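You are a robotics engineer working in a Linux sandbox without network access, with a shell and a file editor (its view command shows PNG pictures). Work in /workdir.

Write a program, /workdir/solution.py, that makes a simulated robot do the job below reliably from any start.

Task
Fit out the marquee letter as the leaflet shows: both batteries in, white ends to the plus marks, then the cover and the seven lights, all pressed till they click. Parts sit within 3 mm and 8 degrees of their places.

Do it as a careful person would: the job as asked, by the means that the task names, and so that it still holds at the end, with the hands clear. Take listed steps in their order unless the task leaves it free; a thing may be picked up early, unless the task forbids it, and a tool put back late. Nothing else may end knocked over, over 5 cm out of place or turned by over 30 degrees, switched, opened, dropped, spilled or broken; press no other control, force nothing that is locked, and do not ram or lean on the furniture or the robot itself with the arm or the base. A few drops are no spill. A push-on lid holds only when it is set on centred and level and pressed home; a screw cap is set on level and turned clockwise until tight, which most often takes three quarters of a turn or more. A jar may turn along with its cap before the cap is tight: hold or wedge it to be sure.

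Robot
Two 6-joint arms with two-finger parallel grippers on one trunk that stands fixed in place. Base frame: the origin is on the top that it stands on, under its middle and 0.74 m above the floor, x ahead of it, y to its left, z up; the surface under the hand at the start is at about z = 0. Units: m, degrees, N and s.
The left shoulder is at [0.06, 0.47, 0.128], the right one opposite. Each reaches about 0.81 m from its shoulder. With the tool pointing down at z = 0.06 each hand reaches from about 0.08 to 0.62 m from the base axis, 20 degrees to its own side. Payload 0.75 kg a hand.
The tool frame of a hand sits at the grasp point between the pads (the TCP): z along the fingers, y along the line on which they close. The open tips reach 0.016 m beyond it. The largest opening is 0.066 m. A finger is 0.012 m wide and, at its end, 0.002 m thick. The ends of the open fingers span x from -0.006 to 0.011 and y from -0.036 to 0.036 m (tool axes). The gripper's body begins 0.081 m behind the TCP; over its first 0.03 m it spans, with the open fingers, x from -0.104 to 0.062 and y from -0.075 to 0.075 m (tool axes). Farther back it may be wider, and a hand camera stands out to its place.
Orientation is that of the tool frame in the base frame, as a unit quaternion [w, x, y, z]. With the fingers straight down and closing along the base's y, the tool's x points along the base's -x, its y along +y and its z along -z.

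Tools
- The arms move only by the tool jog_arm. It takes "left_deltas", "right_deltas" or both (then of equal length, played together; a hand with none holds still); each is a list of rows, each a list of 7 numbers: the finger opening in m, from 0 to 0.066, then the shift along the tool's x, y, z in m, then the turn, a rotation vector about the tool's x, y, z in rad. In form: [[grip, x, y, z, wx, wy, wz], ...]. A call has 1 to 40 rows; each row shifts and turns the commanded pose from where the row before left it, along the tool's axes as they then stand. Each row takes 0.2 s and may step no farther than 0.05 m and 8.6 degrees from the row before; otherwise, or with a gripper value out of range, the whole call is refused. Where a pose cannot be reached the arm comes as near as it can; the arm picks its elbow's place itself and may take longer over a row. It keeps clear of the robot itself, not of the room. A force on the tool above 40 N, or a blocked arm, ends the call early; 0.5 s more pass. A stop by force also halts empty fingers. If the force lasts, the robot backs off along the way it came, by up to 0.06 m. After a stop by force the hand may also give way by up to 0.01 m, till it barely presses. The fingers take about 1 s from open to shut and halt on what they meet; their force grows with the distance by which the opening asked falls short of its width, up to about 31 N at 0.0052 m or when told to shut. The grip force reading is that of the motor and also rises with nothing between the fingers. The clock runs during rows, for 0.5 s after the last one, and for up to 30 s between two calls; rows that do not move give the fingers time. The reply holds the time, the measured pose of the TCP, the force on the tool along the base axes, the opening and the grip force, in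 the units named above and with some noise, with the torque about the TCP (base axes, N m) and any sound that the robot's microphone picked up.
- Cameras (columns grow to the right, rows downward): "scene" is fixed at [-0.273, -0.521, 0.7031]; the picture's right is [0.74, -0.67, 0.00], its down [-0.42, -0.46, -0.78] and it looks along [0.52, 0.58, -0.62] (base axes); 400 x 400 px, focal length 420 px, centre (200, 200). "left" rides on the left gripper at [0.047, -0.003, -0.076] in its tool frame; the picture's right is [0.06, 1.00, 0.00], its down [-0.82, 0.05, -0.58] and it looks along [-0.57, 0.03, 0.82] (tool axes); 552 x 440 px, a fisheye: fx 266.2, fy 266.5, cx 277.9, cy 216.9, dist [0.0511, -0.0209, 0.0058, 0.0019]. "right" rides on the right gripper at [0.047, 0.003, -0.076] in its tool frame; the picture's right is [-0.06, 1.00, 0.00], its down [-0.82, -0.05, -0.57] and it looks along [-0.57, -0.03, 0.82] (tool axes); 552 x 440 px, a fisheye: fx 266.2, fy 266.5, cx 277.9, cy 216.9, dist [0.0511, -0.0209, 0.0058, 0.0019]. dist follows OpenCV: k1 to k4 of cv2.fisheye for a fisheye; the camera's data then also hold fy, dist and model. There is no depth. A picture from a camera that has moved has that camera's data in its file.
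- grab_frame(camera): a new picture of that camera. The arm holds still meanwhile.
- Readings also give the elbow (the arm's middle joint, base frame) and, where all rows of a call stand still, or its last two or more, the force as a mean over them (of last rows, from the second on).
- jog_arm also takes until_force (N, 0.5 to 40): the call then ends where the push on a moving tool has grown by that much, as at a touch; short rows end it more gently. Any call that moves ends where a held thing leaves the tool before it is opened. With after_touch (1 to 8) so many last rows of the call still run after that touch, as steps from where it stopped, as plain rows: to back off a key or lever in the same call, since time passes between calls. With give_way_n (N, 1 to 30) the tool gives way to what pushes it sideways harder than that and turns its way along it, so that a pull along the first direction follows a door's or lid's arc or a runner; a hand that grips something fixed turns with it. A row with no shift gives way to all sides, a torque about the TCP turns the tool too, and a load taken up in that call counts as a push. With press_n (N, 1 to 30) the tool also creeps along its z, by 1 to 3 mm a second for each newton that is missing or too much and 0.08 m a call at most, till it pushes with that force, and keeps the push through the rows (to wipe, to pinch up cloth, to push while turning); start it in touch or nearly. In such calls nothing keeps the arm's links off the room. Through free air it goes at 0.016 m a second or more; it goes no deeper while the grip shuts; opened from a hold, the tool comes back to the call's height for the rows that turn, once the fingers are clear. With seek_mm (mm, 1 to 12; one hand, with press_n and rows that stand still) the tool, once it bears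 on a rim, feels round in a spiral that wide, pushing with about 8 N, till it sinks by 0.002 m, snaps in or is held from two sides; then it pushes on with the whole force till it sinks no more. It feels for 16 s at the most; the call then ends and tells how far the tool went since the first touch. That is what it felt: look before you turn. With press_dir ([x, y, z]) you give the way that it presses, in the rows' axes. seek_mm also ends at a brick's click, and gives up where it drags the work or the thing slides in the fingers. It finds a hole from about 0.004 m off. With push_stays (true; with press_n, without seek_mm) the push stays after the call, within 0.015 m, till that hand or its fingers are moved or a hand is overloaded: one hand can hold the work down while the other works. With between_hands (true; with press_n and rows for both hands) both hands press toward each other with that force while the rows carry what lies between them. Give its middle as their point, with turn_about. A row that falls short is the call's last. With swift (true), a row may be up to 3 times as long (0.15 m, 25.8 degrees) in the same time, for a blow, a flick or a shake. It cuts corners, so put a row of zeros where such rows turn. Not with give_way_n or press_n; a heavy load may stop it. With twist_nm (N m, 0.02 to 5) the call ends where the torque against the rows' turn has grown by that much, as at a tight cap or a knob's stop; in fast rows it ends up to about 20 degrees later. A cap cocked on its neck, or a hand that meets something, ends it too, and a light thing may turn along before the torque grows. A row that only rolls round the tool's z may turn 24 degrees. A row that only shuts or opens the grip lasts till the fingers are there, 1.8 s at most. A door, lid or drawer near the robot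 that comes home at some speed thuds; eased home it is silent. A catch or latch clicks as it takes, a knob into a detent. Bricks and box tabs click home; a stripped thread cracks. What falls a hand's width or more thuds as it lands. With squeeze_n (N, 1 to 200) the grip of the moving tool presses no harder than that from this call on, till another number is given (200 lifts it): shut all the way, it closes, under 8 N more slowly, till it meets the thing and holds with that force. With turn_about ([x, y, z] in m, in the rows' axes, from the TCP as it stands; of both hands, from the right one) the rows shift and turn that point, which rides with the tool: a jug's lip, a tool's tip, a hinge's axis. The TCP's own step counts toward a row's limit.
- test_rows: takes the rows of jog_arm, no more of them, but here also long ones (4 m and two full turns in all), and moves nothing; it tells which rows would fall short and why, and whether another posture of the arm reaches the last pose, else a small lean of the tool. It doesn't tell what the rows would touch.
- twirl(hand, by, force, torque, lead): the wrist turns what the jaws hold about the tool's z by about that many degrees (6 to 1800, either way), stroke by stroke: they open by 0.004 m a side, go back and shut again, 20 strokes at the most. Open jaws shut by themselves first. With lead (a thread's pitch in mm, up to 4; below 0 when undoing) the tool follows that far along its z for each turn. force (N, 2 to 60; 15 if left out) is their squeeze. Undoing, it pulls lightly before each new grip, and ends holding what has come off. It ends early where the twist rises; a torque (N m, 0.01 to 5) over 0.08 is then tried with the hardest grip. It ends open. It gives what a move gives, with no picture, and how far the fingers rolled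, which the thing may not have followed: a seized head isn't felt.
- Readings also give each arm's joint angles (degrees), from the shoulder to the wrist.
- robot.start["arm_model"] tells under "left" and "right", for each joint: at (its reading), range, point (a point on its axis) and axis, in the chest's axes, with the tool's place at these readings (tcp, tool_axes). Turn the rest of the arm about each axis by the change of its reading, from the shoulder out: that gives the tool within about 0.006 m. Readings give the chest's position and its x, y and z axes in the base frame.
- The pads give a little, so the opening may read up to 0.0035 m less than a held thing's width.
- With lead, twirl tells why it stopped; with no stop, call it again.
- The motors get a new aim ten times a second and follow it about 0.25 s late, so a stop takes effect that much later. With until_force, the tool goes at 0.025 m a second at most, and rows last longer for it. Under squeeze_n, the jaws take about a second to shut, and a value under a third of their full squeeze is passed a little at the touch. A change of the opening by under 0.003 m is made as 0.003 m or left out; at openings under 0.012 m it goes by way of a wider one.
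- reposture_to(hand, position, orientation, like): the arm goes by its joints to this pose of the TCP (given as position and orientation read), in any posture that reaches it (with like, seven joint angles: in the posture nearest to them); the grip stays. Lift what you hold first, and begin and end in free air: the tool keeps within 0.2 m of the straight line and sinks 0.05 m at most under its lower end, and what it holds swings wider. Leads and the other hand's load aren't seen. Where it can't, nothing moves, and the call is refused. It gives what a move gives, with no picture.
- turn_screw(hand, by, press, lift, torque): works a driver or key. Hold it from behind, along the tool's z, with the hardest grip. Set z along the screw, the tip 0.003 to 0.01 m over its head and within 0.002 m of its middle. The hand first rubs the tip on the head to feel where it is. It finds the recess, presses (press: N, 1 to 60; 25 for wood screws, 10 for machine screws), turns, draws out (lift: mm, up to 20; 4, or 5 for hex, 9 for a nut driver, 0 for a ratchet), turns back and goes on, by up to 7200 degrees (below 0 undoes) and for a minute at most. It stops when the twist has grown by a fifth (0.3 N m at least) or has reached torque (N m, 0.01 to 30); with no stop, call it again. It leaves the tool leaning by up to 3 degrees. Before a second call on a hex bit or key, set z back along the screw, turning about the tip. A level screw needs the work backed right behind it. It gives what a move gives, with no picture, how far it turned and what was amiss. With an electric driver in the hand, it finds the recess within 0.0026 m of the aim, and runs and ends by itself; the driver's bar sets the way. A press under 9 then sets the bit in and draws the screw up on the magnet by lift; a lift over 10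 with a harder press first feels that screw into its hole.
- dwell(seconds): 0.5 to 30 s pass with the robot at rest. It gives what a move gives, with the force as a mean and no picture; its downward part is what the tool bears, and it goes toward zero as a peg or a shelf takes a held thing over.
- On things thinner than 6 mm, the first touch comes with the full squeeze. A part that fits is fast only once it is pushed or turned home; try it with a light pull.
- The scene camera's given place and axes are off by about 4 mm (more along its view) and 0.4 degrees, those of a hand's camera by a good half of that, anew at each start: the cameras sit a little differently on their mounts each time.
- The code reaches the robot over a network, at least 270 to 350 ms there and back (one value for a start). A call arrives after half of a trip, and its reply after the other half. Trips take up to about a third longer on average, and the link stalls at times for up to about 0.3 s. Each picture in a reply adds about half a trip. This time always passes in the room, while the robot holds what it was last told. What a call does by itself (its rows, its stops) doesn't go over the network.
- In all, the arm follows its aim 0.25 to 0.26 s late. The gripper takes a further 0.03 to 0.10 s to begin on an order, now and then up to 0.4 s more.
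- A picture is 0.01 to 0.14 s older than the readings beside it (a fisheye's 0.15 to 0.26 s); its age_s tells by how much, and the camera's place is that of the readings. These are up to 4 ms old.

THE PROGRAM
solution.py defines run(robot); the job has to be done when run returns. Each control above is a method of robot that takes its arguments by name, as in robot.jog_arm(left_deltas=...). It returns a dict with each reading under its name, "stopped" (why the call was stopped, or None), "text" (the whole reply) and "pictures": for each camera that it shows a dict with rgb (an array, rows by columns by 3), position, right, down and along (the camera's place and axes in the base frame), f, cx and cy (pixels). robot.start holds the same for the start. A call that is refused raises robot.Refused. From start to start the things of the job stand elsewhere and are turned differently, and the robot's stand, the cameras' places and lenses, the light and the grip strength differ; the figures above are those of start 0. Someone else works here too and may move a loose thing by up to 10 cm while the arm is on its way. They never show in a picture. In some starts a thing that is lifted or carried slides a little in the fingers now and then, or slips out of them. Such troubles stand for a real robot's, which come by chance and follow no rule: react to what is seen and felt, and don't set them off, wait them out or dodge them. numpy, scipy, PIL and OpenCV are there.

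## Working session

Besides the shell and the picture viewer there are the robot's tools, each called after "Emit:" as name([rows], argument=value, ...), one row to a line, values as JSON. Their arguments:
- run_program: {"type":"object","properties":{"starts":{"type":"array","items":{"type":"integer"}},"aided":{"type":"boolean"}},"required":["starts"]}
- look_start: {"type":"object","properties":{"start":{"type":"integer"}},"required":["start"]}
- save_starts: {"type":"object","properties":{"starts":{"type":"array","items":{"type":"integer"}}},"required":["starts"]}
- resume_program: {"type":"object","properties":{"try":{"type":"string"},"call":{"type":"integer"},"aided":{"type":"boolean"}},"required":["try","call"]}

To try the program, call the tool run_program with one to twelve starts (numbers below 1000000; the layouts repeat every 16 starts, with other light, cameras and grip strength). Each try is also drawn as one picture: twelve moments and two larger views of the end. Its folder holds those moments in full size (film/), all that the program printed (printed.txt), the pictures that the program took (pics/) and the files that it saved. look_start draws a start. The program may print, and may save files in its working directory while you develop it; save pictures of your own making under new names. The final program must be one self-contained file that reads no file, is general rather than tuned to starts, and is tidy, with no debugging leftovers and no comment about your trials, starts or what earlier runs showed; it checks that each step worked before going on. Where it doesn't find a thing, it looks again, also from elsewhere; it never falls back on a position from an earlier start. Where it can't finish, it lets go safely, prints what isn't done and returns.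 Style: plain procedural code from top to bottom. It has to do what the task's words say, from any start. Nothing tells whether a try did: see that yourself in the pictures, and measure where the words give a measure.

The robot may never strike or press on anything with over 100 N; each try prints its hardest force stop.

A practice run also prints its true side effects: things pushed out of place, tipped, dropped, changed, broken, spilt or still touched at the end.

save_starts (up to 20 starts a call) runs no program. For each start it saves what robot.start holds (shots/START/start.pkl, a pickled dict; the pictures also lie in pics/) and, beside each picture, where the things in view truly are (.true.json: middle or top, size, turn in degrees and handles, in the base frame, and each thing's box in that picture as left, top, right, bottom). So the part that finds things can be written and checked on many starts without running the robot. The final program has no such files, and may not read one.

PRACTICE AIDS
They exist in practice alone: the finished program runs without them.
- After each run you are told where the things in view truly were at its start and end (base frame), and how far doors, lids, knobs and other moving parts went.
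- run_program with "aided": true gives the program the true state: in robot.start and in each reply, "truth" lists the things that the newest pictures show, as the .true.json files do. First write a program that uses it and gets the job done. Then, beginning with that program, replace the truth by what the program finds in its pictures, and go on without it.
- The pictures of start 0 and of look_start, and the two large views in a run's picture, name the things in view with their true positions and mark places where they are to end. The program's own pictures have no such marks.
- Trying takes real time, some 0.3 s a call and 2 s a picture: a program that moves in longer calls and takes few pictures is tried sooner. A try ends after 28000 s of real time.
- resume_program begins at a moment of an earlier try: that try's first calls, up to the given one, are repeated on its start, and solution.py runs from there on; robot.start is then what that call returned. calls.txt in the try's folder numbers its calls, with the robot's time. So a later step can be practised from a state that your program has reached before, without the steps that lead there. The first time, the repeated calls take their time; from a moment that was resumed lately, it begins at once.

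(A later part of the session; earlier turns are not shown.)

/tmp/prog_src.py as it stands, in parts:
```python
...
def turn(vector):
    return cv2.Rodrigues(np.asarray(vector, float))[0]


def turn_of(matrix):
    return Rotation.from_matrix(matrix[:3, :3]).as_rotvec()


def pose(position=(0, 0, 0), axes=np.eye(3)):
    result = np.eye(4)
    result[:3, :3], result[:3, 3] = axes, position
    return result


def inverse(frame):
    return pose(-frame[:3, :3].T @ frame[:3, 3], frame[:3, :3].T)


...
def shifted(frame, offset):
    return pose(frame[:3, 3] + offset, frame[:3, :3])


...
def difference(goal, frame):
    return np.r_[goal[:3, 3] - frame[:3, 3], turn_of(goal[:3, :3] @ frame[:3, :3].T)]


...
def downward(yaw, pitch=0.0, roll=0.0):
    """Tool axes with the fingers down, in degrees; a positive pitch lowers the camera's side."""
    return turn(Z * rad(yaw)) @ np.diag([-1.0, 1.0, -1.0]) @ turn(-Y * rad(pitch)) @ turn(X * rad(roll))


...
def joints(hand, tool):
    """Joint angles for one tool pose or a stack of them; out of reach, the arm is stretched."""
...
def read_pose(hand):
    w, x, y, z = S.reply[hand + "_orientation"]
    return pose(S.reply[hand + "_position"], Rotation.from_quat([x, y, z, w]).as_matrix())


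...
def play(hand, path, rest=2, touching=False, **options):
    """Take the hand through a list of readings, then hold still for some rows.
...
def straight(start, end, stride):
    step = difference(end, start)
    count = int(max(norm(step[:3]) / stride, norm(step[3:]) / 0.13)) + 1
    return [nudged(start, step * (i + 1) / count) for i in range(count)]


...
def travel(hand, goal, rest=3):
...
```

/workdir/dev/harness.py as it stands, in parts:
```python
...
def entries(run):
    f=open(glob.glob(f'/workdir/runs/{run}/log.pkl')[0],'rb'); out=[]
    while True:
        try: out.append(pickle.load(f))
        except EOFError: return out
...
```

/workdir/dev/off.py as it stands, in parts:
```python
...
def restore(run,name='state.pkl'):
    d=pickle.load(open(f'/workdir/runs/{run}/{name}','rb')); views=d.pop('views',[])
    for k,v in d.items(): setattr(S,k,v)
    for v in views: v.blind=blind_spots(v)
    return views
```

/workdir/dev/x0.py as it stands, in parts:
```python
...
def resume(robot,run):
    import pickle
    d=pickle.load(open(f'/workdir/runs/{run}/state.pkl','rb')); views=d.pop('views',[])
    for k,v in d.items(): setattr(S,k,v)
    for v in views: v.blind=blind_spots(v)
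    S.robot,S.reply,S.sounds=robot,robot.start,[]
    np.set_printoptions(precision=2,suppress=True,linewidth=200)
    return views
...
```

```bash
cd /workdir; for f in dev/use.sh dev/harness.py dev/x0.py dev/x3.py dev/x4.py dev/off.py dev/t_plan.py dev/t_find.py show.py solution.py; do echo "=== $f"; cat $f; done; ls runs
```

```text
=== dev/use.sh
#!/bin/bash
# make solution.py a logging wrapper round src/*.py plus an optional extra file
cat > /workdir/solution.py <<EOT
import sys; sys.path.insert(0,'/workdir/dev')
import harness
def run(robot):
    out=open('out.txt','w',buffering=1); sys.stdout=out
    ns=harness.load(''.join(open('/workdir/dev/'+f).read() for f in '$*'.split()))
    ns['run'](harness.Logger(robot))
EOT
=== dev/harness.py
"""Development harness: logs every call, or replays a log."""
import pickle, glob, time, sys, builtins, os, gzip
import numpy as np
def load(extra='', files=None):
    src=''.join(open(f).read() for f in (files or sorted(glob.glob('/workdir/src/[0-9]*.py'))))+'\n'+extra
    open('prog_src.py','w').write(src)
    ns={'__name__':'prog'}; exec(compile(src,os.path.abspath('prog_src.py'),'exec'),ns); return ns
class Logger:
    def __init__(s,robot):
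        s._r=robot; s.start=robot.start; s.Refused=robot.Refused; s._f=open('log.pkl','wb'); s.n=0; s.truth=robot.start.get('truth'); s._w(('start',{},robot.start))
    def _w(s,e): pickle.dump(e,s._f); s._f.flush()
    def __getattr__(s,name):
        def call(**kw):
            r=getattr(s._r,name)(**kw); s.n+=1; s._w((name,kw,r))
            if r.get('truth'): s.truth=r['truth']
            return r
        return call
def entries(run):
    f=open(glob.glob(f'/workdir/runs/{run}/log.pkl')[0],'rb'); out=[]
    while True:
        try: out.append(pickle.load(f))
        except EOFError: return out
class End(Exception): pass
class Replay:
    class Refused(Exception): pass
    def __init__(s,run): s.e=entries(run); s.start=s.e[0][2]; s.n=0; s.truth=s.start.get('truth')
    def __getattr__(s,name):
        def call(**kw):
            s.n+=1
            if s.n>=len(s.e) or s.e[s.n][0]!=name: raise End(f'call {s.n}: {name}')
            r=s.e[s.n][2]
            if r.get('truth'): s.truth=r['truth']
            return r
        return call
=== dev/x0.py
def begin(robot):
    S.robot, S.reply, S.sounds, S.sightings, S.filled = robot, robot.start, [], [], set()
    S.letter, S.parts, S.fitted, S.held = None, [], [], None
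    chest = pose(robot.start["chest position"], np.array(robot.start["chest axes"]).T)
    S.shoulder = {h: place(chest, robot.start["arm_model"][h]["point"][1]) for h in HANDS}
    S.errors = {h: np.zeros(len(ARM_SPREAD)) for h in HANDS}
    S.lag = {h: np.zeros(6) for h in HANDS}
    S.opening = {h: 0.066 for h in HANDS}
    np.set_printoptions(precision=2,suppress=True,linewidth=200)
def dump(name,**kw):
    import pickle; pickle.dump(dict({k:v for k,v in vars(S).items() if k!='robot'},**kw),open(name,'wb'))
def resume(robot,run):
    import pickle
    d=pickle.load(open(f'/workdir/runs/{run}/state.pkl','rb')); views=d.pop('views',[])
    for k,v in d.items(): setattr(S,k,v)
    for v in views: v.blind=blind_spots(v)
    S.robot,S.reply,S.sounds=robot,robot.start,[]
    np.set_printoptions(precision=2,suppress=True,linewidth=200)
    return views
def snap(name,view):
    cv2.imwrite(name+'.png',view.rgb[...,::-1])
def fmt(a,k=1,d=1): return ' '.join('%.*f'%(d,x*k) for x in a)
def show(tag,hand,goal):
    d=difference(true_pose(hand),goal); r=S.reply
    print(tag,'[',fmt(d[:3],1000),'] a%.1f'%np.degrees(norm(d[3:])),'F',fmt(r.get(hand+'_mean force',r[hand+'_contact_force']),1,0),'w%.1f'%(r[hand+'_gripper_width']*1000),'|'.join(l[:70] for l in r['text'].split('\n') if not l.startswith(('t:','left_','right_','chest','left joints','right joints','stops so'))))
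=== dev/x3.py
def run(robot):
    begin(robot); views=[]
    park('left')
    for h in ('right','left'):
        views+=meet_letter(h); views+=scan_side(h); park(h)
        print(h,len(views),len(S.sightings),S.letter[:3,3]*1000,np.degrees(turn_of(S.letter)),S.errors[h][:3]*1000,np.degrees(S.errors[h][3:13]),S.errors[h][13:16]*1000,np.degrees(S.errors[h][16:]))
    r=np.array([difference(S.letter@v.seen_from,true_camera(v)) for v in S.sightings]); print(r[:,:3].std(0)*1000,np.degrees(r[:,3:].std(0)))
    for v in views: v.rgb=v.rgb.astype(np.uint8); v.blind=v.blind.astype(np.uint8); v.channels={}
    dump('state.pkl',views=views)
=== dev/x4.py
import os
def step_to(hand, goal, gain=1.0, **options):
    now=read_pose(hand)
    return play(hand, straight(now, nudged(now, difference(reading_for(hand, goal), now)*gain), 0.01), **options)
def take(g):
    hand,part=g.hand,g.part
    park(HANDS[hand=='left'])
    S.opening[hand]=0.05
    travel(hand,g.tool@pose(-Z*0.05)); view=look(hand)
    f,q=fit_part(part.kind,part.frame,[(view,true_camera(view))],np.r_[[0.0012]*3,[0.05]*3])
    print('refit',part.kind,q,difference(f,part.frame)[:3]*1000,np.degrees(difference(f,part.frame)[3:]))
    tool=g.tool=f@inverse(part.frame)@g.tool; part.frame=f
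    S.opening[hand]=g.opening
    E=[]
    for back in (0.03,0.02,0.013,0.008,0.004,0.0):
        move(hand,tool@pose(-Z*back)); E.append(difference(true_pose(hand),tool@pose(-Z*back))[:3])
    print('approach',' / '.join(fmt(e,1000) for e in E))
    in_hand=inverse(true_pose(hand))@part.frame
    set_fingers(hand,0.0)
    part.hand,part.in_hand=hand,in_hand; S.held=part
    move(hand,shifted(tool,Z*0.06),rest=3); show('lifted',hand,shifted(tool,Z*0.06))
    feel(part)
def feel(part):
    view=look(part.hand); cam=inverse(true_tool(view))@true_camera(view)
    f,q=fit_part(part.kind,part.in_hand,[(view,cam)],np.r_[[0.002]*3,[0.1]*3],(10,6,4,2.5,2))
    print('in hand %.2f'%q,fmt(f[:3,3],1000),'moved',fmt(difference(f,part.in_hand)[:3],1000),'|',fmt(np.degrees(difference(f,part.in_hand)[3:])))
    part.in_hand=f; S.keep.append((view,cam,part.kind,f)); return view
def put(part,target):
    hand=part.hand
    cost,tool=way_to_put(hand,part,part.in_hand,target); print('put cost %.1f'%cost,fmt(np.degrees(joints(hand,tool)),1,0),'z',fmt(tool[:3,2],1,2))
    travel(hand,shifted(tool,Z*0.035)); view=feel(part); print('sight',sight_letter(view,true_camera(view),(7,4,3,2)))
    cost,tool=way_to_put(hand,part,part.in_hand,target)
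    E=[]; last={'battery':0.010,'cover':0.008}.get(part.kind,0.013)
    for up in last+np.array((0.016,0.011,0.007,0.004,0.002,0)):
        move(hand,shifted(tool,Z*up)); E.append(difference(true_pose(hand),shifted(tool,Z*up))[:3])
    print('approach',' / '.join(fmt(e,1000) for e in E))
    n=len(S.sounds); wanted=true_pose(hand)[2,3]; force=0
    while force<28 and len(S.sounds)==n:
        z=true_pose(hand)[2,3]; force=max(0,z-wanted)*springs(hand)[1]; wanted-=0.0025
        if move(hand,pose(np.r_[tool[:2,3],z-0.0025],tool[:3,:3]),push=force) or z<tool[2,3]-0.004: break
        show('push %.0f'%force,hand,tool)
    move(hand,true_pose(hand),push=-1.0); show('ease',hand,tool)
    feel(part)
    set_fingers(hand,width_of(part.kind)+0.003); show('open',hand,tool); S.held=None
    here=true_pose(hand)
    for b in (0.005,0.015,0.05): move(hand,here@pose(-Z*b),rest=3); show('back',hand,here@pose(-Z*b))
    view=look(hand)
    f,q=fit_part(part.kind,target,[(view,true_camera(view))],np.r_[[0.003]*3,[0.1]*3]); S.keep.append((view,true_camera(view),part.kind,f))
    print('seated',q,difference(f,target)[:3]*1000,np.degrees(difference(f,target)[3:]))
    print('truth',[(t['name'][:5],t['centre'],t['yaw'],t['tilt']) for t in S.robot.truth or [] if part.kind in t['name'] and t['centre'][2]>.04 or 'letter' in t['name']])
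    S.parts=[p for p in S.parts if p is not part]; part.frame=target; S.fitted.append(part)
def run(robot):
    views=resume(robot,'010_start1'); S.keep=[]
    S.parts=[p for k in ('battery','cover','blue','green','yellow') for p in find_parts(k,views)]
    try:
      for n,(kind,F) in enumerate(jobs()[:5]):
        g=plan_grasp([p for p in S.parts if p.kind==kind],[S.letter@F]); print('=====',kind,g.hand,g.cost,S.robot.n)
        take(g); put(g.part,S.letter@F)
        if n>2: S.filled.add(n-3)
    finally: dump('state.pkl')
=== dev/off.py
import sys,os; sys.path.insert(0,'/workdir/dev')
import harness, pickle, cv2, numpy as np
os.chdir('/tmp'); globals().update({k:v for k,v in harness.load().items() if not k.startswith('__')})
np.set_printoptions(precision=2,suppress=True,linewidth=200)
def save(n,im): cv2.imwrite('/workdir/v/'+n+'.png',np.clip(im,0,255).astype(np.uint8)[...,::-1])
def grid(ims,cols):
    ims=list(ims)
    while len(ims)%cols: ims.append(np.zeros_like(ims[0]))
    return np.vstack([np.hstack(ims[i:i+cols]) for i in range(0,len(ims),cols)])
def virt(v,cam,c,half,n=400,up=Z,pts=()):
    """a virtual pinhole view centred on c"""
    z=unit(c-cam[:3,3]); x=unit(np.cross(z,up)); y=np.cross(z,x); s=np.linspace(-half,half,n)
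    P=c+s[None,:,None]*x+s[:,None,None]*y; uv=project(v,cam,P).astype(np.float32)
    im=np.ascontiguousarray(cv2.remap(v.rgb,uv[...,0],uv[...,1],cv2.INTER_CUBIC))
    for Q,col in pts:
        d=np.asarray(Q)-cam[:3,3]; d=d/(d@z)[:,None]*norm(c-cam[:3,3])+cam[:3,3]-c
        for a,b in zip(d@x,d@y): cv2.circle(im,(int(round((a/half+1)*(n-1)/2)),int(round((b/half+1)*(n-1)/2))),1,col,-1)
    return im
import harness as _h
NS=fit_part.__globals__
def overlay(kind,F,v,cam,half=.035,n=360,up=Z):
    pts=[(place(F,p[0]),(255,0,0) if nm=='white' else (255,0,255)) for nm,p in outline(kind,place(inverse(F),cam[:3,3])) if len(p[0])]
    return virt(v,cam,F[:3,3],half,n,up,pts)
def resid(kind,F,shots):
    out={}
    for v,cam in shots:
        for i,(nm,(p,inw,t)) in enumerate(outline(kind,place(inverse(F),cam[:3,3]))):
            if not len(p): continue
            P=place(F,p); u,nn=image_normals(v,cam,P,inw@F[:3,:3].T,t@F[:3,:3].T); o,f=find_edges(v,nm,u,nn,2.5,3.5)
            out.setdefault(i,[]).extend((-o*norm(P-cam[:3,3],axis=1)/266*1000)[f])
    return {i:(len(a),round(float(np.median(a)),2),round(float(np.std(a)),2)) for i,a in out.items() if len(a)}
def restore(run,name='state.pkl'):
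    d=pickle.load(open(f'/workdir/runs/{run}/{name}','rb')); views=d.pop('views',[])
    for k,v in d.items(): setattr(S,k,v)
    for v in views: v.blind=blind_spots(v)
    return views
=== dev/t_plan.py
import sys; sys.path.insert(0,'/workdir/dev')
from off import *
import time
for run in sys.argv[1:]:
    views=restore(run); S.parts=[p for k in ('battery','cover','blue','green','yellow') for p in find_parts(k,views)]
    t0=time.time(); line=[]
    for kind,F in jobs():
        T=S.letter@F; mine=[p for p in S.parts if p.kind==kind]; b=plan_grasp(mine,[T])
        if b is None: p=mine[0]; line.append('%s NONE%s'%(kind[:3],np.round(p.frame[:2,3],2)))
        else: p=b.part; line.append('%s %s %.1f a%d%s'%(kind[:3],b.hand[0],b.cost,np.degrees(np.arctan2(b.in_hand[0,2],b.in_hand[2,2])),'n' if b.opening<width_of(kind)+.01 else ''))
        S.parts=[q for q in S.parts if q is not p]; p.frame=T; S.fitted.append(p)
    print(run[9:],'%.0fs'%(time.time()-t0),'|'.join(line))
=== dev/t_find.py
import sys; sys.path.insert(0,'/workdir/dev')
from off import *
import time, json, glob
def truth(s):
    T={}
    for f in glob.glob(f'/workdir/shots/{s%16}/pics/*.true.json'):
        d=json.load(open(f)); d=d if isinstance(d,list) else d.get('things',d)
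        for t in d: T[(t['name'],tuple(np.round(t['centre'],3)))]=t
    return list(T.values())
if __name__=='__main__':
  for run in sys.argv[1:]:
    s=int(run.split('start')[1]); views=restore(run); T=truth(s); t0=time.time(); ims=[]
    L=[t for t in T if 'letter' in t['name']]
    off=(np.array(L[0]['centre'])-S.letter[:3,3])*[1,1,0] if L else 0
    line=[]
    for kind in ('battery','cover','yellow','green','blue'):
        P=find_parts(kind,views); mine=[t for t in T if kind in t['name'] and (kind=='cover')==('cover' in t['name'])]
        for p in P:
            c=place(p.frame,Z*(0.0085 if kind in('yellow','green','blue') else 0))+off
            d=min(norm(c-t['centre']) for t in mine) if mine else 9
            line.append('%s %.1f(%.1f,%d)%s'%(kind[:3],d*1000,p.merit,np.degrees(np.arcsin(np.clip(p.frame[2,2],-1,1))),'!!' if d>0.007 else ''))
            v,cam=best_shots(views,p.frame[:3,3],1)[0]; ims.append(overlay(kind,p.frame,v,cam,.05 if kind=='cover' else .035,150))
        if len(P)!=len(mine): line.append('%s COUNT %d/%d'%(kind,len(P),len(mine)))
    print(run,round(time.time()-t0,1),'s',' '.join(line)); save('f%d'%s,grid(ims+[np.zeros_like(ims[0])]*max(0,12-len(ims)),12)[:150])
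=== show.py
import sys, cv2, numpy as np
# usage: show.py out scale cols file[:x0,y0,x1,y1] ...
out=sys.argv[1]; sc=float(sys.argv[2]); cols=int(sys.argv[3]); ims=[]
for a in sys.argv[4:]:
    f,*c=a.split(':'); im=cv2.imread(f)
    if c:
        x0,y0,x1,y1=map(int,c[0].split(',')); im=im[y0:y1,x0:x1]
    im=cv2.resize(im,None,fx=sc,fy=sc,interpolation=cv2.INTER_CUBIC)
    cv2.putText(im,f.split('/')[-1][:-4],(4,14),0,0.5,(0,255,255),1)
    ims.append(im)
h=max(i.shape[0] for i in ims); w=max(i.shape[1] for i in ims)
ims=[cv2.copyMakeBorder(i,0,h-i.shape[0],0,w-i.shape[1],0) for i in ims]
while len(ims)%cols: ims.append(np.zeros_like(ims[0]))
cv2.imwrite(out,np.vstack([np.hstack(ims[i:i+cols]) for i in range(0,len(ims),cols)]))
=== solution.py
import sys; sys.path.insert(0,'/workdir/dev')
import harness
def run(robot):
    out=open('out.txt','w',buffering=1); sys.stdout=out
    ns=harness.load(''.join(open('/workdir/dev/'+f).read() for f in 'x0.py x4.py'.split()))
    ns['run'](harness.Logger(robot))
002_start1
003_start0
004_start0
004_start16
005_start0
006_start0
007_start0
008_start0
009_start1
009_start2
010_start0
010_start1
010_start2
010_start3
010_start4
010_start5
010_start6
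010_start7
011_start10
011_start11
011_start12
011_start13
011_start14
011_start15
011_start18
011_start21
011_start7
011_start8
011_start9
012_start1
013_start1
```

```bash
cd /workdir; cat runs/013_start1/out.txt | cut -c1-220; ls runs/013_start1 runs/013_start1/film; ls shots; ls v | head -80
```

```text
===== battery left 1.6669422319193548 0
refit battery 0.9423076923076923 [ 0.15 -0.36 -0.41] [-1.27  0.54  0.04]
approach -0.7 -2.6 2.1 / 0.3 0.8 0.3 / -0.5 0.3 0.1 / -0.0 -1.3 -0.3 / 0.2 1.3 -0.6 / 0.2 2.5 -1.6
lifted [ -0.7 0.8 -4.6 ] a0.6 F 0 1 -3 w12.7 
in hand 0.95 -2.1 0.4 11.0 moved -1.0 -0.5 0.0 | -0.0 2.2 -0.4
put cost 2.1 -67 33 75 -15 76 27 z -0.27 -0.03 -0.96
in hand 0.90 -1.5 0.1 10.9 moved 0.6 -0.3 -0.1 | 0.0 0.1 0.3
sight True
approach -0.3 -1.3 0.6 / -2.1 -1.1 1.4 / -0.2 -0.5 -0.5 / -0.2 -0.0 -0.2 / 0.1 -0.2 0.0 / 0.3 -0.3 0.2
push 0 [ 0.4 0.2 8.4 ] a0.2 F 0 -2 2 w12.7 
push 0 [ 0.4 0.3 5.7 ] a0.3 F 0 -2 5 w12.7 
push 0 [ 0.3 0.3 5.4 ] a0.3 F -0 -0 5 w12.7 
push 2 [ 0.2 0.5 4.4 ] a0.3 F -0 -1 6 w12.7 
push 3 [ 0.1 0.5 3.0 ] a0.3 F -2 1 6 w12.7 
push 4 [ -0.3 0.4 1.6 ] a0.2 F -1 1 7 w12.7 heard: snap
ease [ -0.3 0.4 1.5 ] a0.2 F 1 -1 5 w12.7 
in hand 0.50 -1.5 0.3 10.6 moved -0.0 0.3 -0.3 | 0.0 0.9 -0.0
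open [ -0.4 -0.1 1.4 ] a0.3 F 0 -2 0 w16.7 
back [ -1.4 2.6 -4.6 ] a0.9 F -0 0 -2 w16.7 
back [ 0.1 1.5 -3.5 ] a0.8 F -1 0 -3 w16.7 
back [ 0.9 -0.2 0.3 ] a0.3 F -0 -0 -3 w16.7 
seated 0.8653846153846154 [-0.33  0.41  0.24] [-1.61 -0.01  0.33]
truth [('purpl', [0.198, 0.001, 0.049], -90.0, 17), ('red m', [0.292, 0.001, 0.034], -90.0, 0)]
===== battery left 1.6886082427738658 32
refit battery 0.9230769230769231 [-0.15 -0.13 -0.75] [ 2.06  0.24 -0.04]
approach 0.1 1.0 0.6 / -0.6 -1.1 -0.5 / -0.2 0.3 0.9 / -1.0 -0.7 -0.5 / 0.9 -0.2 0.2 / -1.1 0.1 0.7
lifted [ -0.3 0.0 -1.8 ] a0.2 F -0 0 -3 w12.7 
in hand 0.96 2.3 -0.3 12.7 moved 0.5 0.8 -0.5 | -0.0 0.7 -0.5
put cost 1.6 -75 30 79 10 68 11 z 0.18 -0.01 -0.98
in hand 1.00 2.9 0.6 13.4 moved 0.6 0.9 0.6 | 0.0 3.1 -0.6
sight True
approach 1.0 0.3 -3.1 / -1.5 0.8 -0.3 / -0.1 -1.2 4.0 / -0.6 -2.2 1.7 / -0.1 -2.2 3.0 / 0.0 0.9 -1.6
push 0 [ 0.7 1.1 5.5 ] a0.2 F -0 -2 4 w12.7 
push 0 [ 0.5 0.8 4.9 ] a0.2 F -0 0 7 w12.7 
push 1 [ 0.4 0.8 4.5 ] a0.2 F -1 2 7 w12.7 
push 2 [ 0.2 0.9 2.7 ] a0.2 F 1 -2 8 w12.7 
push 3 [ 0.2 0.9 2.6 ] a0.3 F -0 4 9 w12.7 
push 4 [ 0.1 0.9 2.2 ] a0.3 F -2 5 11 w12.7 
push 6 [ 0.1 0.9 1.7 ] a0.1 F -1 1 12 w12.7 
push 7 [ 0.3 0.9 1.2 ] a0.1 F 1 0 13 w12.7 
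push 8 [ 0.6 0.8 -0.3 ] a0.1 F 1 -0 14 w12.7 heard: snap
ease [ 0.5 0.9 -0.5 ] a0.1 F -0 -1 4 w12.7 
in hand 0.73 2.3 0.2 12.5 moved -0.6 -0.4 -0.9 | 0.1 1.6 1.2
open [ 0.3 0.8 -0.5 ] a0.2 F -0 0 0 w16.7 
back [ -0.3 2.5 -4.9 ] a0.8 F 0 -1 -2 w16.7 
back [ 1.7 2.0 -3.7 ] a0.5 F 1 -0 -3 w16.7 
back [ 0.5 0.2 -0.1 ] a0.2 F 0 0 -3 w16.7 
seated 0.8653846153846154 [-0.08  0.8   0.12] [-2.22 -0.01 -1.34]
truth [('purpl', [0.222, 0.001, 0.048], -91.0, 10), ('purpl', [0.198, 0.001, 0.049], -90.0, 17), ('red m', [0.292, 0.001, 0.034], -90.0, 0)]
===== cover left 0.05798417789839357 67
refit cover 0.9390243902439024 [-0.34 -0.49  1.39] [-0.42  0.19 -0.08]
approach 1.8 0.9 2.4 / -0.4 0.9 -0.1 / 0.9 1.1 -0.6 / 0.2 -0.6 1.3 / 1.0 0.4 0.5 / -1.8 0.2 -1.1
lifted [ -1.5 -0.1 -4.4 ] a0.8 F -0 0 -3 w11.9 
in hand 1.00 -0.8 0.1 16.9 moved -0.9 1.4 -1.0 | 0.2 -0.4 -0.2
put cost 0.1 -73 31 75 0 75 17 z 0.00 0.01 -1.00
in hand 0.79 1.3 0.2 16.4 moved 2.1 0.0 -0.5 | 0.0 -2.1 0.4
sight True
approach 0.2 0.0 -0.9 / -1.0 0.1 -1.0 / 1.2 -3.2 2.2 / -0.9 -0.3 -1.7 / -0.1 0.5 0.4 / -0.1 -0.1 2.1
push 0 [ -0.3 -0.4 9.3 ] a0.3 F 0 -1 2 w11.9 
push 1 [ -0.2 -0.3 8.1 ] a0.3 F 0 -2 2 w11.9 
push 2 [ -0.2 -0.6 7.4 ] a0.3 F -0 1 4 w11.9 
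push 3 [ -0.2 -0.5 7.3 ] a0.3 F -0 0 7 w11.9 
push 5 [ -0.2 -0.4 6.0 ] a0.3 F -0 1 10 w11.9 
push 6 [ -0.2 -0.3 5.9 ] a0.3 F -1 2 10 w11.9 
push 7 [ 0.2 0.1 4.9 ] a0.2 F 0 -2 12 w11.9 
push 8 [ -0.1 -0.0 4.0 ] a0.3 F 0 1 13 w11.9 
push 9 [ 0.1 -0.1 3.0 ] a0.3 F -1 4 14 w11.9 
push 10 [ 0.1 -0.3 3.0 ] a0.3 F 1 0 17 w11.9 
push 12 [ -0.0 -0.4 2.7 ] a0.2 F 1 -0 18 w11.9 
push 14 [ -0.0 -0.6 2.6 ] a0.3 F 1 -2 21 w11.9 
push 15 [ 0.1 -0.6 2.6 ] a0.4 F -0 2 22 w11.9 
push 17 [ -0.0 -0.5 2.5 ] a0.4 F -0 3 22 w11.9 
push 18 [ -0.0 -0.4 2.5 ] a0.3 F -1 3 25 w11.9 
push 20 [ -0.0 -0.4 2.5 ] a0.3 F 0 2 27 w11.9 
push 22 [ -0.0 -0.5 2.5 ] a0.3 F 1 -1 31 w11.9 
push 23 [ -0.0 -0.5 2.5 ] a0.3 F -1 3 31 w11.9 
push 25 [ -0.2 -0.2 2.5 ] a0.3 F 0 3 34 w11.9 
push 27 [ -0.2 -0.2 2.5 ] a0.3 F -0 4 34 w11.9 
push 29 [ -0.2 -0.2 2.5 ] a0.3 F 0 2 37 w11.9 
ease [ -0.3 -0.2 3.0 ] a0.3 F -0 2 4 w11.9 
in hand 0.75 1.6 0.4 16.9 moved 0.3 0.2 0.5 | -0.1 -2.8 0.2
open [ 0.9 -0.3 3.7 ] a0.4 F 1 -1 1 w14.9 
back [ -0.8 1.9 -5.0 ] a0.5 F 0 1 -2 w14.9 
back [ -0.9 1.8 -5.6 ] a0.9 F 0 0 -3 w14.9 
back [ -0.5 -0.1 0.7 ] a0.2 F 0 1 -3 w14.9 
seated 0.65 [ 0.79 -0.11  2.75] [-2.21 -0.24  0.01]
truth [('batte', [0.21, -0.003, 0.064], -89.0, 6), ('red m', [0.292, 0.0, 0.034], -90.0, 0)]
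===== blue left 3.658618636849295 114
refit blue 0.9482758620689655 [-0.37 -0.09 -0.32] [ 0.02 -0.03  0.14]
approach -1.8 -1.6 -0.8 / 0.8 1.3 0.2 / -1.6 -2.4 0.5 / -0.8 -0.1 0.5 / 1.2 -1.2 2.2 / 0.2 1.2 1.8
lifted [ 1.4 -0.5 8.1 ] a0.4 F -3 11 -1 w19.2 
in hand 0.90 1.3 0.3 13.0 moved 0.8 -0.9 1.4 | -0.6 1.3 0.9
put cost 1.0 -51 22 103 -58 30 98 z 0.02 -0.70 -0.71
in hand 0.62 1.1 0.6 11.5 moved -0.2 0.3 -1.4 | -0.7 0.9 0.9
sight True
approach -1.3 0.6 -10.0 / 1.5 -0.9 -3.0 / -1.1 2.1 -3.7 / 1.1 1.1 0.9 / -0.1 0.3 3.5 / 2.2 -0.1 2.1
push 0 [ 0.2 0.2 12.8 ] a0.4 F 1 -1 2 w19.2 
push 0 [ 0.0 0.5 9.5 ] a0.4 F -1 1 3 w19.2 
push 0 [ -0.0 -0.0 9.5 ] a0.3 F -0 2 4 w19.2 
push 1 [ -0.2 -0.4 9.3 ] a0.5 F -1 3 7 w19.2 
push 2 [ -0.3 -0.4 7.5 ] a0.2 F -0 -0 5 w19.2 
push 2 [ -0.4 -0.8 7.3 ] a0.2 F -1 2 9 w19.2 
push 3 [ -0.5 -0.5 5.9 ] a0.1 F -0 -1 7 w19.2 
push 4 [ -0.5 -0.5 5.5 ] a0.1 F 0 0 9 w19.2 
push 5 [ -0.5 -0.6 4.9 ] a0.4 F 0 -1 10 w19.2 
push 6 [ -0.6 -0.4 4.3 ] a0.2 F -2 0 11 w19.2 
push 7 [ -0.4 -0.4 0.7 ] a0.1 F 1 -3 9 w19.2 heard: snap
ease [ -0.3 -0.3 0.7 ] a0.4 F -1 1 3 w19.2 
in hand 0.60 1.0 0.5 10.8 moved -0.1 -0.1 -0.7 | -0.9 2.0 1.4
open [ -0.4 -0.2 0.2 ] a0.5 F -1 1 1 w24.3 
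back [ -1.2 -1.3 -4.1 ] a0.6 F 4 -5 -3 w24.3 
back [ -0.5 0.6 -0.6 ] a0.3 F 4 -6 -2 w24.3 
back [ -0.5 0.2 0.4 ] a0.3 F 4 -5 -1 w24.3 
seated 0.8035714285714286 [-0.9   0.56  1.15] [-3.85 -1.64 -0.02]
truth [('blue ', [0.325, 0.001, 0.055], 98.0, 2), ('red m', [0.292, 0.0, 0.034], -90.0, 0)]
runs/013_start1:
calls.txt
film
film.png
log.pkl
out.txt
pics
printed.txt
prog_src.py
solution.py
state.pkl

runs/013_start1/film:
00_146s.png
01_169s.png
02_178s.png
03_200s.png
04_229s.png
05_254s.png
06_268s.png
07_300s.png
08_335s.png
09_373s.png
10_394s.png
11_422s.png
0
1
10
11
12
13
14
15
2
3
4
5
6
7
8
9
a.png
b.png
f0.png
f1.png
f10.png
f11.png
f12.png
f13.png
f14.png
f15.png
f18.png
f21.png
f3.png
f4.png
f6.png
f7.png
f8.png
f9.png
scenes0.png
scenes1.png
```

View /workdir/start0/pics/000_scene.png

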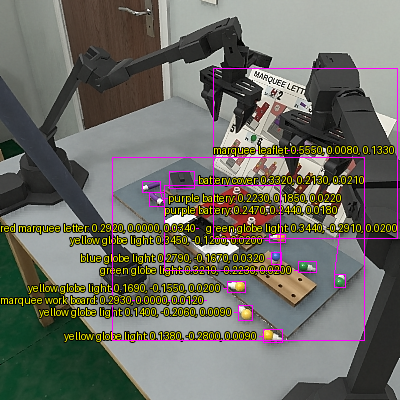

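```bash
cd /workdir; cat dev/lag5.py; cat > dev/lag6.py <<'EOF'
import sys; sys.path.insert(0,'/workdir/dev')
from off import *
run=sys.argv[1]; restore(run); E=harness.entries(run); hand=sys.argv[2]; a,b=int(sys.argv[3]),int(sys.argv[4])
S.reply=E[0][2]; C=read_pose(hand); q0=joints(hand,C); c0=q0.copy()
for n,(name,kw,r) in enumerate(E[1:],1):
    if name!='jog_arm' or hand+'_deltas' not in kw: continue
    for row in kw[hand+'_deltas']: C=C@pose(row[1:4],turn(row[4:]))
    S.reply=r; q=joints(hand,read_pose(hand)); c=joints(hand,C)
    if a<=n<=b: print(n,len(kw[hand+'_deltas']),'dc',np.degrees(c-c0),'dq',np.degrees(q-q0),'lag',np.degrees(c-q),'F%.0f'%r[hand+'_contact_force'][2])
    q0,c0=q,c
EOF
python3 dev/lag6.py 013_start1 left 1 66
```

```text
from lag2 import *
from lag4 import grav
from scipy.optimize import least_squares
restore('010_start1'); es=harness.entries('010_start1')+harness.entries('012_start1')[1:]; h='left'
cmd=pose(rd(es[0][2],h)[:3,3]+[0,0.0013,0.0075],downward(0)); D_=[]
for name,kw,r in es[1:]:
    if name!='jog_arm' or not kw.get(h+'_deltas'): continue
    if r['stopped'] or 'out of reach' in r['text']: break
    for row in kw[h+'_deltas']: cmd=cmd@pose(row[1:4],turn(row[4:]))
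    if h+'_mean force' in r:
        T=rd(r,h); q=joints(h,T); _,P,D=chain(h,q); D_.append((q,joints(h,cmd)-q,np.c_[np.cross(D,T[:3,3]-P),D],np.array(r[h+'_mean force']),np.array(r[h+'_wrist_torque'])))
q,lag,JT,F,M=map(np.array,zip(*D_)); u,f,hz=grav(q); print(len(q))
def tau(p): 
    l=lag-p[6:12]; l[:,1]+=p[12]*(u+.6*f); l[:,2]+=p[13]*f; return -l*p[:6]
H={'full':lambda t:np.linalg.solve(JT,t[...,None])[:,:3,0],'pinv':lambda t:(np.linalg.pinv(JT[:,:,:3])@t[...,None])[...,0]}
for k,fn in H.items():
    r=least_squares(lambda p:(fn(tau(p))-F).ravel(),np.r_[43,265,227,10,37,10,np.zeros(6),.015,.01],x_scale=np.r_[[10]*6,[1e-3]*8],loss='soft_l1')
    print(k,r.x[:6],np.degrees(r.x[6:]),r.fun.reshape(-1,3).std(0))
    t=tau(r.x); W=np.linalg.solve(JT,t[...,None])[...,0]; print(np.c_[W,F,M][20:44:2])
1 20 dc [-57.55  41.48 -13.2    1.5  -30.19  55.14] dq [-57.65  41.48 -12.49   1.94 -29.94  54.05] lag [ 0.1  -0.   -0.71 -0.44 -0.26  1.09] F0
3 5 dc [ 1.14  1.38  2.16 -2.12 -4.67  2.42] dq [ 0.71  1.35  1.2  -2.2  -4.47  2.89] lag [ 0.54  0.03  0.25 -0.36 -0.46  0.62] F2
4 4 dc [ 0.1   1.    1.12  0.69 -1.94 -0.87] dq [ 0.02  0.78  1.39  0.84 -2.16 -0.45] lag [ 0.62  0.25 -0.03 -0.51 -0.24  0.2 ] F2
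5 4 dc [ 0.07  0.93  0.18 -0.72 -0.93 -0.05] dq [ 0.03  0.97  0.07 -0.39 -0.59 -0.35] lag [ 0.66  0.21  0.08 -0.84 -0.58  0.5 ] F2
6 4 dc [ 0.04  0.49  0.4  -0.06 -1.17  0.67] dq [ 0.03  0.52  0.42 -0.27 -1.52  0.42] lag [ 0.67  0.17  0.06 -0.64 -0.23  0.75] F2
7 4 dc [ 0.01  0.39  0.21  0.5  -0.31 -0.42] dq [ 0.16  0.15  0.74  0.15 -0.89 -0.18] lag [ 0.51  0.41 -0.47 -0.29  0.35  0.52] F3
8 4 dc [-0.5   0.67 -0.87  0.06 -0.07  0.23] dq [ 0.04  0.87 -0.27  0.13  0.32  0.13] lag [-0.03  0.22 -1.07 -0.36 -0.04  0.62] F1
9 4 dc [0. 0. 0. 0. 0. 0.] dq [-0.06  0.01 -0.07  0.43 -0.04 -0.14] lag [ 0.03  0.21 -0.99 -0.78  0.    0.77] F0
10 9 dc [-0.16 -6.34 -4.89 -0.64  9.82 -0.34] dq [-0.07 -5.05 -4.64 -0.77  9.68  0.05] lag [-0.06 -1.09 -1.24 -0.65  0.14  0.37] F-4
12 9 dc [-11.4   18.76 -30.3  -13.23  18.29 -32.39] dq [-11.29  17.79 -30.5  -13.18  18.31 -31.79] lag [-0.17 -0.12 -1.04 -0.71  0.12 -0.23] F-2
14 5 dc [-0.08  1.37  2.26 -0.68 -2.04 -0.08] dq [-0.21  1.28  1.69 -0.48 -2.2  -0.53] lag [-0.03 -0.03 -0.47 -0.91  0.28  0.21] F1
15 4 dc [ 0.5   0.35  0.57 -0.22 -0.46  1.01] dq [-0.01  0.23  0.53 -0.47 -0.48  0.81] lag [ 0.47  0.09 -0.43 -0.66  0.3   0.41] F2
16 4 dc [ 0.17  0.34  0.43  0.5  -0.6   0.01] dq [ 0.12  0.51  0.23  0.26 -0.49  0.04] lag [ 0.52 -0.08 -0.23 -0.42  0.19  0.38] F2
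17 4 dc [ 0.06  0.    0.5  -0.14 -0.56  0.11] dq [ 0.02  0.05  0.45 -0.03 -0.5  -0.02] lag [ 0.56 -0.13 -0.18 -0.53  0.13  0.51] F2
18 4 dc [ 0.04  0.09  0.24 -0.07 -0.36  0.19] dq [ 0.03  0.15  0.1  -0.01 -0.23  0.08] lag [ 0.57 -0.18 -0.04 -0.59  0.01  0.62] F2
19 4 dc [ 0.01  0.05  0.33 -0.08 -0.42  0.19] dq [ 0.02  0.14  0.11 -0.01 -0.24  0.08] lag [ 0.56 -0.27  0.18 -0.66 -0.17  0.73] F2
20 4 dc [-0.    0.05  0.43 -0.08 -0.52  0.21] dq [ 0.03  0.02  0.33 -0.01 -0.34  0.03] lag [ 0.53 -0.24  0.29 -0.73 -0.34  0.92] F2
21 4 dc [-0.04  0.36  0.19  0.   -0.28  0.07] dq [ 0.03  0.04  0.47 -0.11 -0.64  0.11] lag [ 0.46  0.08  0.01 -0.62  0.02  0.88] F4
22 4 dc [-0.13  0.15  0.1   0.05 -0.4   0.11] dq [-0.01  0.01  0.04 -0.   -0.05  0.  ] lag [ 0.33  0.22  0.07 -0.57 -0.32  0.99] F5
23 4 dc [-0.07  0.2   0.17  0.2  -0.08  0.01] dq [ 0.02 -0.09  0.36 -0.08 -0.39  0.28] lag [ 0.24  0.51 -0.12 -0.29 -0.02  0.72] F7
24 4 dc [-0.08  0.18 -0.29  0.23 -0.03  0.03] dq [-0.11  0.1   0.06  0.26 -0.19  0.1 ] lag [ 0.26  0.59 -0.47 -0.32  0.14  0.64] F6
25 4 dc [ 0.06  0.18  0.18 -0.23 -0.21 -0.02] dq [-0.01  0.21 -0.07 -0.09  0.07  0.02] lag [ 0.33  0.56 -0.22 -0.46 -0.14  0.6 ] F6
26 4 dc [ 0.01 -0.75 -0.06 -0.1   0.02  0.01] dq [ 0.03 -0.1   0.2  -0.09 -0.24  0.01] lag [ 0.31 -0.1  -0.48 -0.48  0.12  0.6 ] F5
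28 4 dc [0. 0. 0. 0. 0. 0.] dq [-0.01 -0.01  0.04 -0.07 -0.18  0.04] lag [ 0.32 -0.09 -0.53 -0.4   0.3   0.56] F-0
29 5 dc [ 0.39 -1.06 -0.55  0.05  0.95 -0.15] dq [ 0.05  0.05 -0.12  0.23  0.89  0.13] lag [ 0.66 -1.2  -0.96 -0.58  0.36  0.29] F-2
30 5 dc [ 0.4  -0.72 -1.59 -0.16  1.51 -0.35] dq [ 0.45 -0.28 -1.63 -0.01  1.86 -0.54] lag [ 0.6  -1.64 -0.91 -0.74  0.01  0.48] F-3
31 7 dc [ 0.99 -1.57 -4.61  0.35  5.49 -0.34] dq [ 0.94 -1.39 -5.04  0.45  5.82 -0.27] lag [ 0.66 -1.82 -0.48 -0.84 -0.32  0.41] F-4
33 33 dc [  21.2   -32.78   53.55   14.4   -25.96 -167.03] dq [  21.47  -33.98   53.15   13.65  -26.24 -166.34] lag [ 0.38 -0.62 -0.09 -0.09 -0.04 -0.28] F-1
35 5 dc [-1.87  4.88  0.35  3.51 -1.17 -3.55] dq [-1.55  3.76  0.59  3.81 -1.32 -4.51] lag [ 0.06  0.51 -0.33 -0.39  0.1   0.68] F2
36 4 dc [ 0.29  1.38  0.66 -0.52 -1.86  1.27] dq [ 0.08  1.47  0.65 -0.61 -1.99  1.28] lag [ 0.26  0.41 -0.31 -0.3   0.24  0.67] F3
37 4 dc [ 0.09  0.71  0.6   0.7  -1.27 -0.76] dq [-0.07  0.83  0.26  0.69 -0.56 -0.29] lag [ 0.43  0.3   0.03 -0.29 -0.48  0.21] F1
38 4 dc [ 0.17  0.5   0.72 -0.52 -1.7  -0.13] dq [ 0.04  0.46  0.9  -0.4  -1.96 -0.47] lag [ 0.55  0.34 -0.14 -0.41 -0.21  0.55] F2
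39 4 dc [ 0.15  0.52  0.14  0.48 -0.54  0.67] dq [ 0.03  0.44  0.21  0.66 -0.83  0.14] lag [ 0.68  0.42 -0.22 -0.59  0.08  1.08] F2
40 4 dc [ 0.15  0.58  0.22 -0.7  -0.49  0.14] dq [ 0.12  0.35  0.36 -0.6  -0.42  0.13] lag [ 0.71  0.66 -0.36 -0.7   0.02  1.09] F3
41 4 dc [0. 0. 0. 0. 0. 0.] dq [ 0.06  0.19 -0.04 -0.05  0.18  0.26] lag [ 0.65  0.47 -0.32 -0.65 -0.16  0.83] F4
42 9 dc [-0.18 -7.4  -5.89 -0.14 11.57  0.33] dq [-0.08 -6.43 -5.14 -0.25 11.23  0.6 ] lag [ 0.54 -0.51 -1.06 -0.55  0.17  0.56] F-4
44 31 dc [-29.54  29.63 -44.09   8.68  10.87 155.58] dq [-29.04  29.43 -44.39   8.43  11.41 155.37] lag [ 0.04 -0.31 -0.76 -0.29 -0.37  0.77] F-2
46 5 dc [-0.2  -2.26  5.82 -1.36 -6.97  1.04] dq [-0.07 -1.22  5.51 -1.03 -7.25  0.95] lag [-0.08 -1.35 -0.45 -0.62 -0.09  0.85] F-0
47 4 dc [-0.14  0.71  0.22  0.16 -0.33 -0.43] dq [-0.26  0.07  0.3   0.   -0.08 -0.06] lag [ 0.04 -0.71 -0.53 -0.47 -0.34  0.49] F-1
48 4 dc [ 0.47  0.49  0.3   0.19 -0.88 -0.16] dq [ 0.01 -0.1   0.19  0.3  -0.9  -0.11] lag [ 0.5  -0.13 -0.43 -0.57 -0.32  0.43] F2
49 4 dc [ 0.12  0.56  0.4  -0.44 -0.45 -0.14] dq [ 0.04  0.54  0.12 -0.3  -0.58 -0.05] lag [ 0.57 -0.1  -0.15 -0.71 -0.19  0.34] F3
50 4 dc [ 0.08  0.15  0.48  0.45 -0.19 -0.16] dq [-0.01  0.04  0.1   0.19 -0.18 -0.03] lag [ 0.66  0.01  0.24 -0.46 -0.2   0.2 ] F6
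51 4 dc [ 0.09  0.24  0.57 -0.   -0.33 -0.19] dq [ 0.12  0.38  0.63 -0.02 -0.21 -0.39] lag [ 0.63 -0.13  0.18 -0.44 -0.32  0.4 ] F1
52 4 dc [-0.03  0.13  0.32  0.07 -0.75  0.25] dq [ 0.05  0.07  0.51  0.19 -0.77  0.01] lag [ 0.55 -0.07 -0.01 -0.56 -0.29  0.65] F4
53 4 dc [-0.16  0.2   0.15 -0.16 -0.45 -0.01] dq [-0.06  0.03  0.09  0.09 -0.2  -0.12] lag [ 0.44  0.1   0.05 -0.8  -0.55  0.75] F7
54 4 dc [-0.02  0.16  0.12 -0.15 -0.06  0.1 ] dq [ 0.05  0.04 -0.01 -0.17 -0.01  0.03] lag [ 0.38  0.21  0.18 -0.79 -0.6   0.82] F7
55 4 dc [-0.09  0.19  0.27 -0.09 -0.01 -0.  ] dq [-0.    0.    0.37  0.01 -0.52 -0.09] lag [ 0.3   0.4   0.08 -0.89 -0.09  0.91] F7
56 4 dc [-0.05  0.18 -0.36 -0.02 -0.25 -0.05] dq [ 0.    0.01 -0.01 -0.    0.   -0.08] lag [ 0.25  0.57 -0.28 -0.9  -0.35  0.94] F9
57 4 dc [-0.    0.19  0.14 -0.1   0.03 -0.  ] dq [ 0.01  0.06 -0.04 -0.07  0.07  0.05] lag [ 0.23  0.7  -0.1  -0.93 -0.38  0.88] F11
58 4 dc [-0.    0.19  0.37  0.13 -0.02 -0.01] dq [-0.06  0.03  0.08  0.19 -0.14 -0.  ] lag [ 0.29  0.87  0.19 -0.99 -0.26  0.87] F12
59 4 dc [-0.    0.19  0.16 -0.32 -0.03 -0.01] dq [ 0.02  0.04  0.03  0.   -0.07  0.01] lag [ 0.26  1.01  0.33 -1.32 -0.22  0.85] F14
60 4 dc [-0.01  0.19  0.24 -0.09 -0.04 -0.01] dq [ 0.1   0.14  0.05 -0.17 -0.17  0.14] lag [ 0.15  1.07  0.52 -1.24 -0.08  0.7 ] F14
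61 5 dc [ 0.16 -1.31 -0.46  0.6  -0.08  0.  ] dq [-0.   -0.02  0.07 -0.   -0.07  0.15] lag [ 0.32 -0.22 -0.01 -0.63 -0.1   0.55] F4
63 4 dc [0. 0. 0. 0. 0. 0.] dq [-0.06  0.04 -0.06  0.1   0.08  0.07] lag [ 0.38 -0.26  0.05 -0.74 -0.18  0.49] F-0
64 5 dc [-0.12 -1.14 -0.71 -0.05  0.75  0.06] dq [-0.03 -0.08  0.06 -0.11  0.79 -0.07] lag [ 0.29 -1.32 -0.73 -0.68 -0.22  0.62] F-3
65 5 dc [-0.24 -1.22 -0.86 -0.03  1.32  0.33] dq [ 0.02 -0.93 -0.65 -0.13  1.27  0.51] lag [ 0.03 -1.61 -0.95 -0.58 -0.18  0.44] F-3
66 7 dc [-0.93 -2.93 -2.69 -0.28  5.2  -0.15] dq [-0.87 -2.89 -2.79 -0.29  5.26 -0.06] lag [-0.03 -1.66 -0.84 -0.57 -0.24  0.35] F-3
```

```bash
cd /workdir; cat > dev/lag7.py <<'EOF'
import sys; sys.path.insert(0,'/workdir/dev')
from off import *
run=sys.argv[1]; restore(run); E=harness.entries(run); hand=sys.argv[2]
np.set_printoptions(precision=5)
print({k:v for k,v in E[5][2].items() if k.startswith(hand)})
np.set_printoptions(precision=2)
D=[];J=[]
for n in range(2,len(E)):
    if E[n][0]=='grab_frame':
        S.reply=E[n-1][2]; a=read_pose(hand); S.reply=E[n][2]; b=read_pose(hand); d=difference(b,a)
        D.append(np.r_[d[:3]*1000,np.degrees(d[3:]),np.array(E[n][2][hand+'_joint angles'])-E[n-1][2][hand+'_joint angles']])
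print(np.array(D))
other='right'
P=[]
for n in range(1,len(E)):
    S.reply=E[n][2]; P.append(read_pose(other))
d=np.array([difference(p,P[-1]) for p in P]); print(d[:,:3].std(0)*1000,np.degrees(d[:,3:].std(0)))
S.reply=E[0][2]
for n in range(13,24):
    S.reply=E[n][2]; print(np.degrees(joints(hand,read_pose(hand))),np.array(S.reply[hand+'_joint angles']))
EOF
python3 dev/lag7.py 013_start1 left
```

```text
{'left_position': [0.2862, 0.1294, 0.0428], 'left_orientation': [0.025, 0.833, 0.552, 0.007], 'left_contact_force': [0.2, -0.5, 2.4], 'left_mean force': [0.07, -1.25, 2.25], 'left_wrist_torque': [0.11, -0.03, -0.04], 'left_gripper_width': 0.0259, 'left_grip_force': 0.0, 'left_joint angles': [56.8, 16.7, 0.0, 104.7, -1.0, 55.8, -55.6], 'left_elbow': [0.1379, 0.35, 0.398], "left joints allow a turn about the tool's z of": [120.0, -230.0]}Traceback (most recent call last):
  File "/workdir/dev/lag7.py", line 10, in <module>
    S.reply=E[n-1][2]; a=read_pose(hand); S.reply=E[n][2]; b=read_pose(hand); d=difference(b,a)
                                                             ~~~~~~~~~^^^^^^
  File "/tmp/prog_src.py", line 114, in read_pose
    w, x, y, z = S.reply[hand + "_orientation"]
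                 ~~~~~~~^^^^^^^^^^^^^^^^^^^^^^^
KeyError: 'left_orientation'
```

```bash
cd /workdir; cat > dev/lag7.py <<'EOF'
import sys; sys.path.insert(0,'/workdir/dev')
from off import *
run=sys.argv[1]; restore(run); E=harness.entries(run); hand=sys.argv[2]
print([k for k in E[2][2]], E[2][2]['text'][:300]); print({k:v for k,v in E[2][2]['pictures'][hand].items() if k!='rgb'})
for n in range(2,len(E)):
    if E[n][0]=='grab_frame':
        S.reply=E[n-1][2]; a=read_pose(hand); p=E[n][2]['pictures'][hand]
        c=pose(p['position'],Rotation.from_matrix(np.array([p['right'],p['down'],p['along']]).T).as_matrix()); m=inverse(a)@c
        print(m[:3,3]*1000,np.degrees(turn_of(m)))
other='right'
P=[]
for n in range(1,len(E)):
    if E[n][0]=='jog_arm': S.reply=E[n][2]; P.append(read_pose(other))
d=np.array([difference(p,P[-1]) for p in P]); print(d[:,:3].std(0)*1000,np.degrees(d[:,3:].std(0)))
for n in range(14,24):
    S.reply=E[n][2]; print(np.degrees(joints(hand,read_pose(hand))),np.array(S.reply[hand+'_joint angles']))
EOF
python3 dev/lag7.py 013_start1 left
```

```text
['stopped', 'text', 'taken', 'truth', 'pictures'] taken
{'position': array([0.3 , 0.18, 0.15]), 'right': array([ 0.95, -0.32,  0.05]), 'down': array([-0.29, -0.78,  0.56]), 'along': array([-0.14, -0.54, -0.83]), 'f': 266.2, 'cx': 277.9, 'cy': 216.9, 'fy': 266.5, 'dist': array([ 0.05, -0.02,  0.01,  0.  ]), 'model': 'fisheye', 'age_s': 0.194}
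[ 47.12  -2.47 -75.94] [-28.05 -26.39  83.62]
[ 46.87  -2.65 -76.  ] [-28.1  -26.44  83.6 ]
[ 47.24  -2.93 -75.84] [-28.14 -26.4   83.63]
[ 46.92  -2.53 -76.07] [-28.05 -26.37  83.64]
[ 47.12  -2.6  -75.9 ] [-28.07 -26.47  83.54]
[ 47.09  -2.9  -75.67] [-28.18 -26.48  83.55]
[ 46.97  -3.25 -75.83] [-28.1  -26.48  83.61]
[ 47.19  -2.64 -75.92] [-28.16 -26.41  83.6 ]
[ 46.75  -2.73 -75.94] [-28.08 -26.37  83.67]
[ 47.17  -2.87 -76.07] [-28.16 -26.34  83.62]
[ 46.86  -3.   -75.97] [-28.19 -26.49  83.5 ]
[ 46.7   -2.9  -76.06] [-28.14 -26.51  83.62]
[ 46.63  -2.63 -75.77] [-28.06 -26.46  83.61]
[ 46.64  -2.7  -75.93] [-28.07 -26.31  83.56]
[ 46.84  -2.52 -75.87] [-28.09 -26.42  83.63]
[ 47.21  -2.84 -75.96] [-28.04 -26.47  83.68]
[ 47.74  -2.93 -75.87] [-28.05 -26.46  83.57]
[ 46.86  -2.38 -75.63] [-27.97 -26.43  83.71]
[ 46.88  -2.75 -75.82] [-28.06 -26.35  83.62]
[ 46.81  -2.69 -76.2 ] [-28.13 -26.36  83.61]
[0.03 0.   0.04] [0. 0. 0.]
[-68.2   32.16  72.13 -13.    79.44  23.55] [ 68.2  32.2   0.   72.1  13.   79.5 -23.6]
[-68.21  32.4   72.66 -13.47  78.97  24.36] [ 68.2  32.4   0.   72.7  13.5  79.  -24.5]
[-68.08  32.91  72.89 -13.22  78.48  24.4 ] [ 68.1  32.9   0.   73.   13.3  78.4 -24.5]
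[-68.06  32.96  73.34 -13.25  77.98  24.38] [ 68.1  33.    0.   73.4  13.3  78.  -24.5]
[-68.03  33.11  73.44 -13.26  77.74  24.46] [ 68.   33.1   0.   73.4  13.2  77.8 -24.5]
[-68.02  33.25  73.55 -13.27  77.5   24.54] [ 68.   33.3   0.   73.5  13.2  77.6 -24.6]
[-67.99  33.27  73.88 -13.28  77.16  24.57] [ 68.   33.3   0.   73.9  13.2  77.2 -24.6]
[-67.95  33.31  74.35 -13.39  76.52  24.68] [ 68.   33.3   0.   74.4  13.3  76.5 -24.7]
[-67.96  33.32  74.39 -13.39  76.46  24.68] [ 68.   33.3   0.   74.4  13.4  76.5 -24.8]
[-67.94  33.23  74.75 -13.47  76.08  24.96] [ 68.   33.3   0.   74.6  13.5  76.2 -25.1]
```

```bash
cd /workdir; cat > dev/x5.py <<'EOF'
def run(robot):
    resume(robot,'010_start1'); hand='left'
    top=pose([0.3,0.2,0.2],downward(-30))
    def seq(tag,rows,n):
        travel(hand,shifted(top,Z*0.03)); 
        play(hand,straight(read_pose(hand),shifted(read_pose(hand),-Z*0.03),0.01))
        P=[read_pose(hand)]
        for i in range(n):
            S.reply=robot.jog_arm(left_deltas=[[0.066,0,0,d,0,0,0] for d in rows]); P.append(read_pose(hand))
        d=np.array([(inverse(a)@b)[:3,3] for a,b in zip(P,P[1:])])*1000; dq=np.degrees(np.diff(joints(hand,np.array(P)),axis=0))
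        print(tag,'mean',d.mean(0),'std',d.std(0),'dq std',dq.std(0)); print(d.T); print(dq[:,[1,2,4]].T)
    seq('zero',[0,0],5)
    seq('1mm',[0.001,0,0],14)
    seq('3mm',[0.003,0,0],12)
    seq('3mm slow',[0.0005]*6+[0,0],12)
    seq('3mm norest',[0.003],12)
    seq('6mm',[0.006,0,0],10)
EOF
dev/use.sh x0.py x5.py; tail -2 runs/010_start1/calls.txt | cut -c1-200
```

```text
60 145.5 s grab_frame
61 149.4 s jog_arm
```

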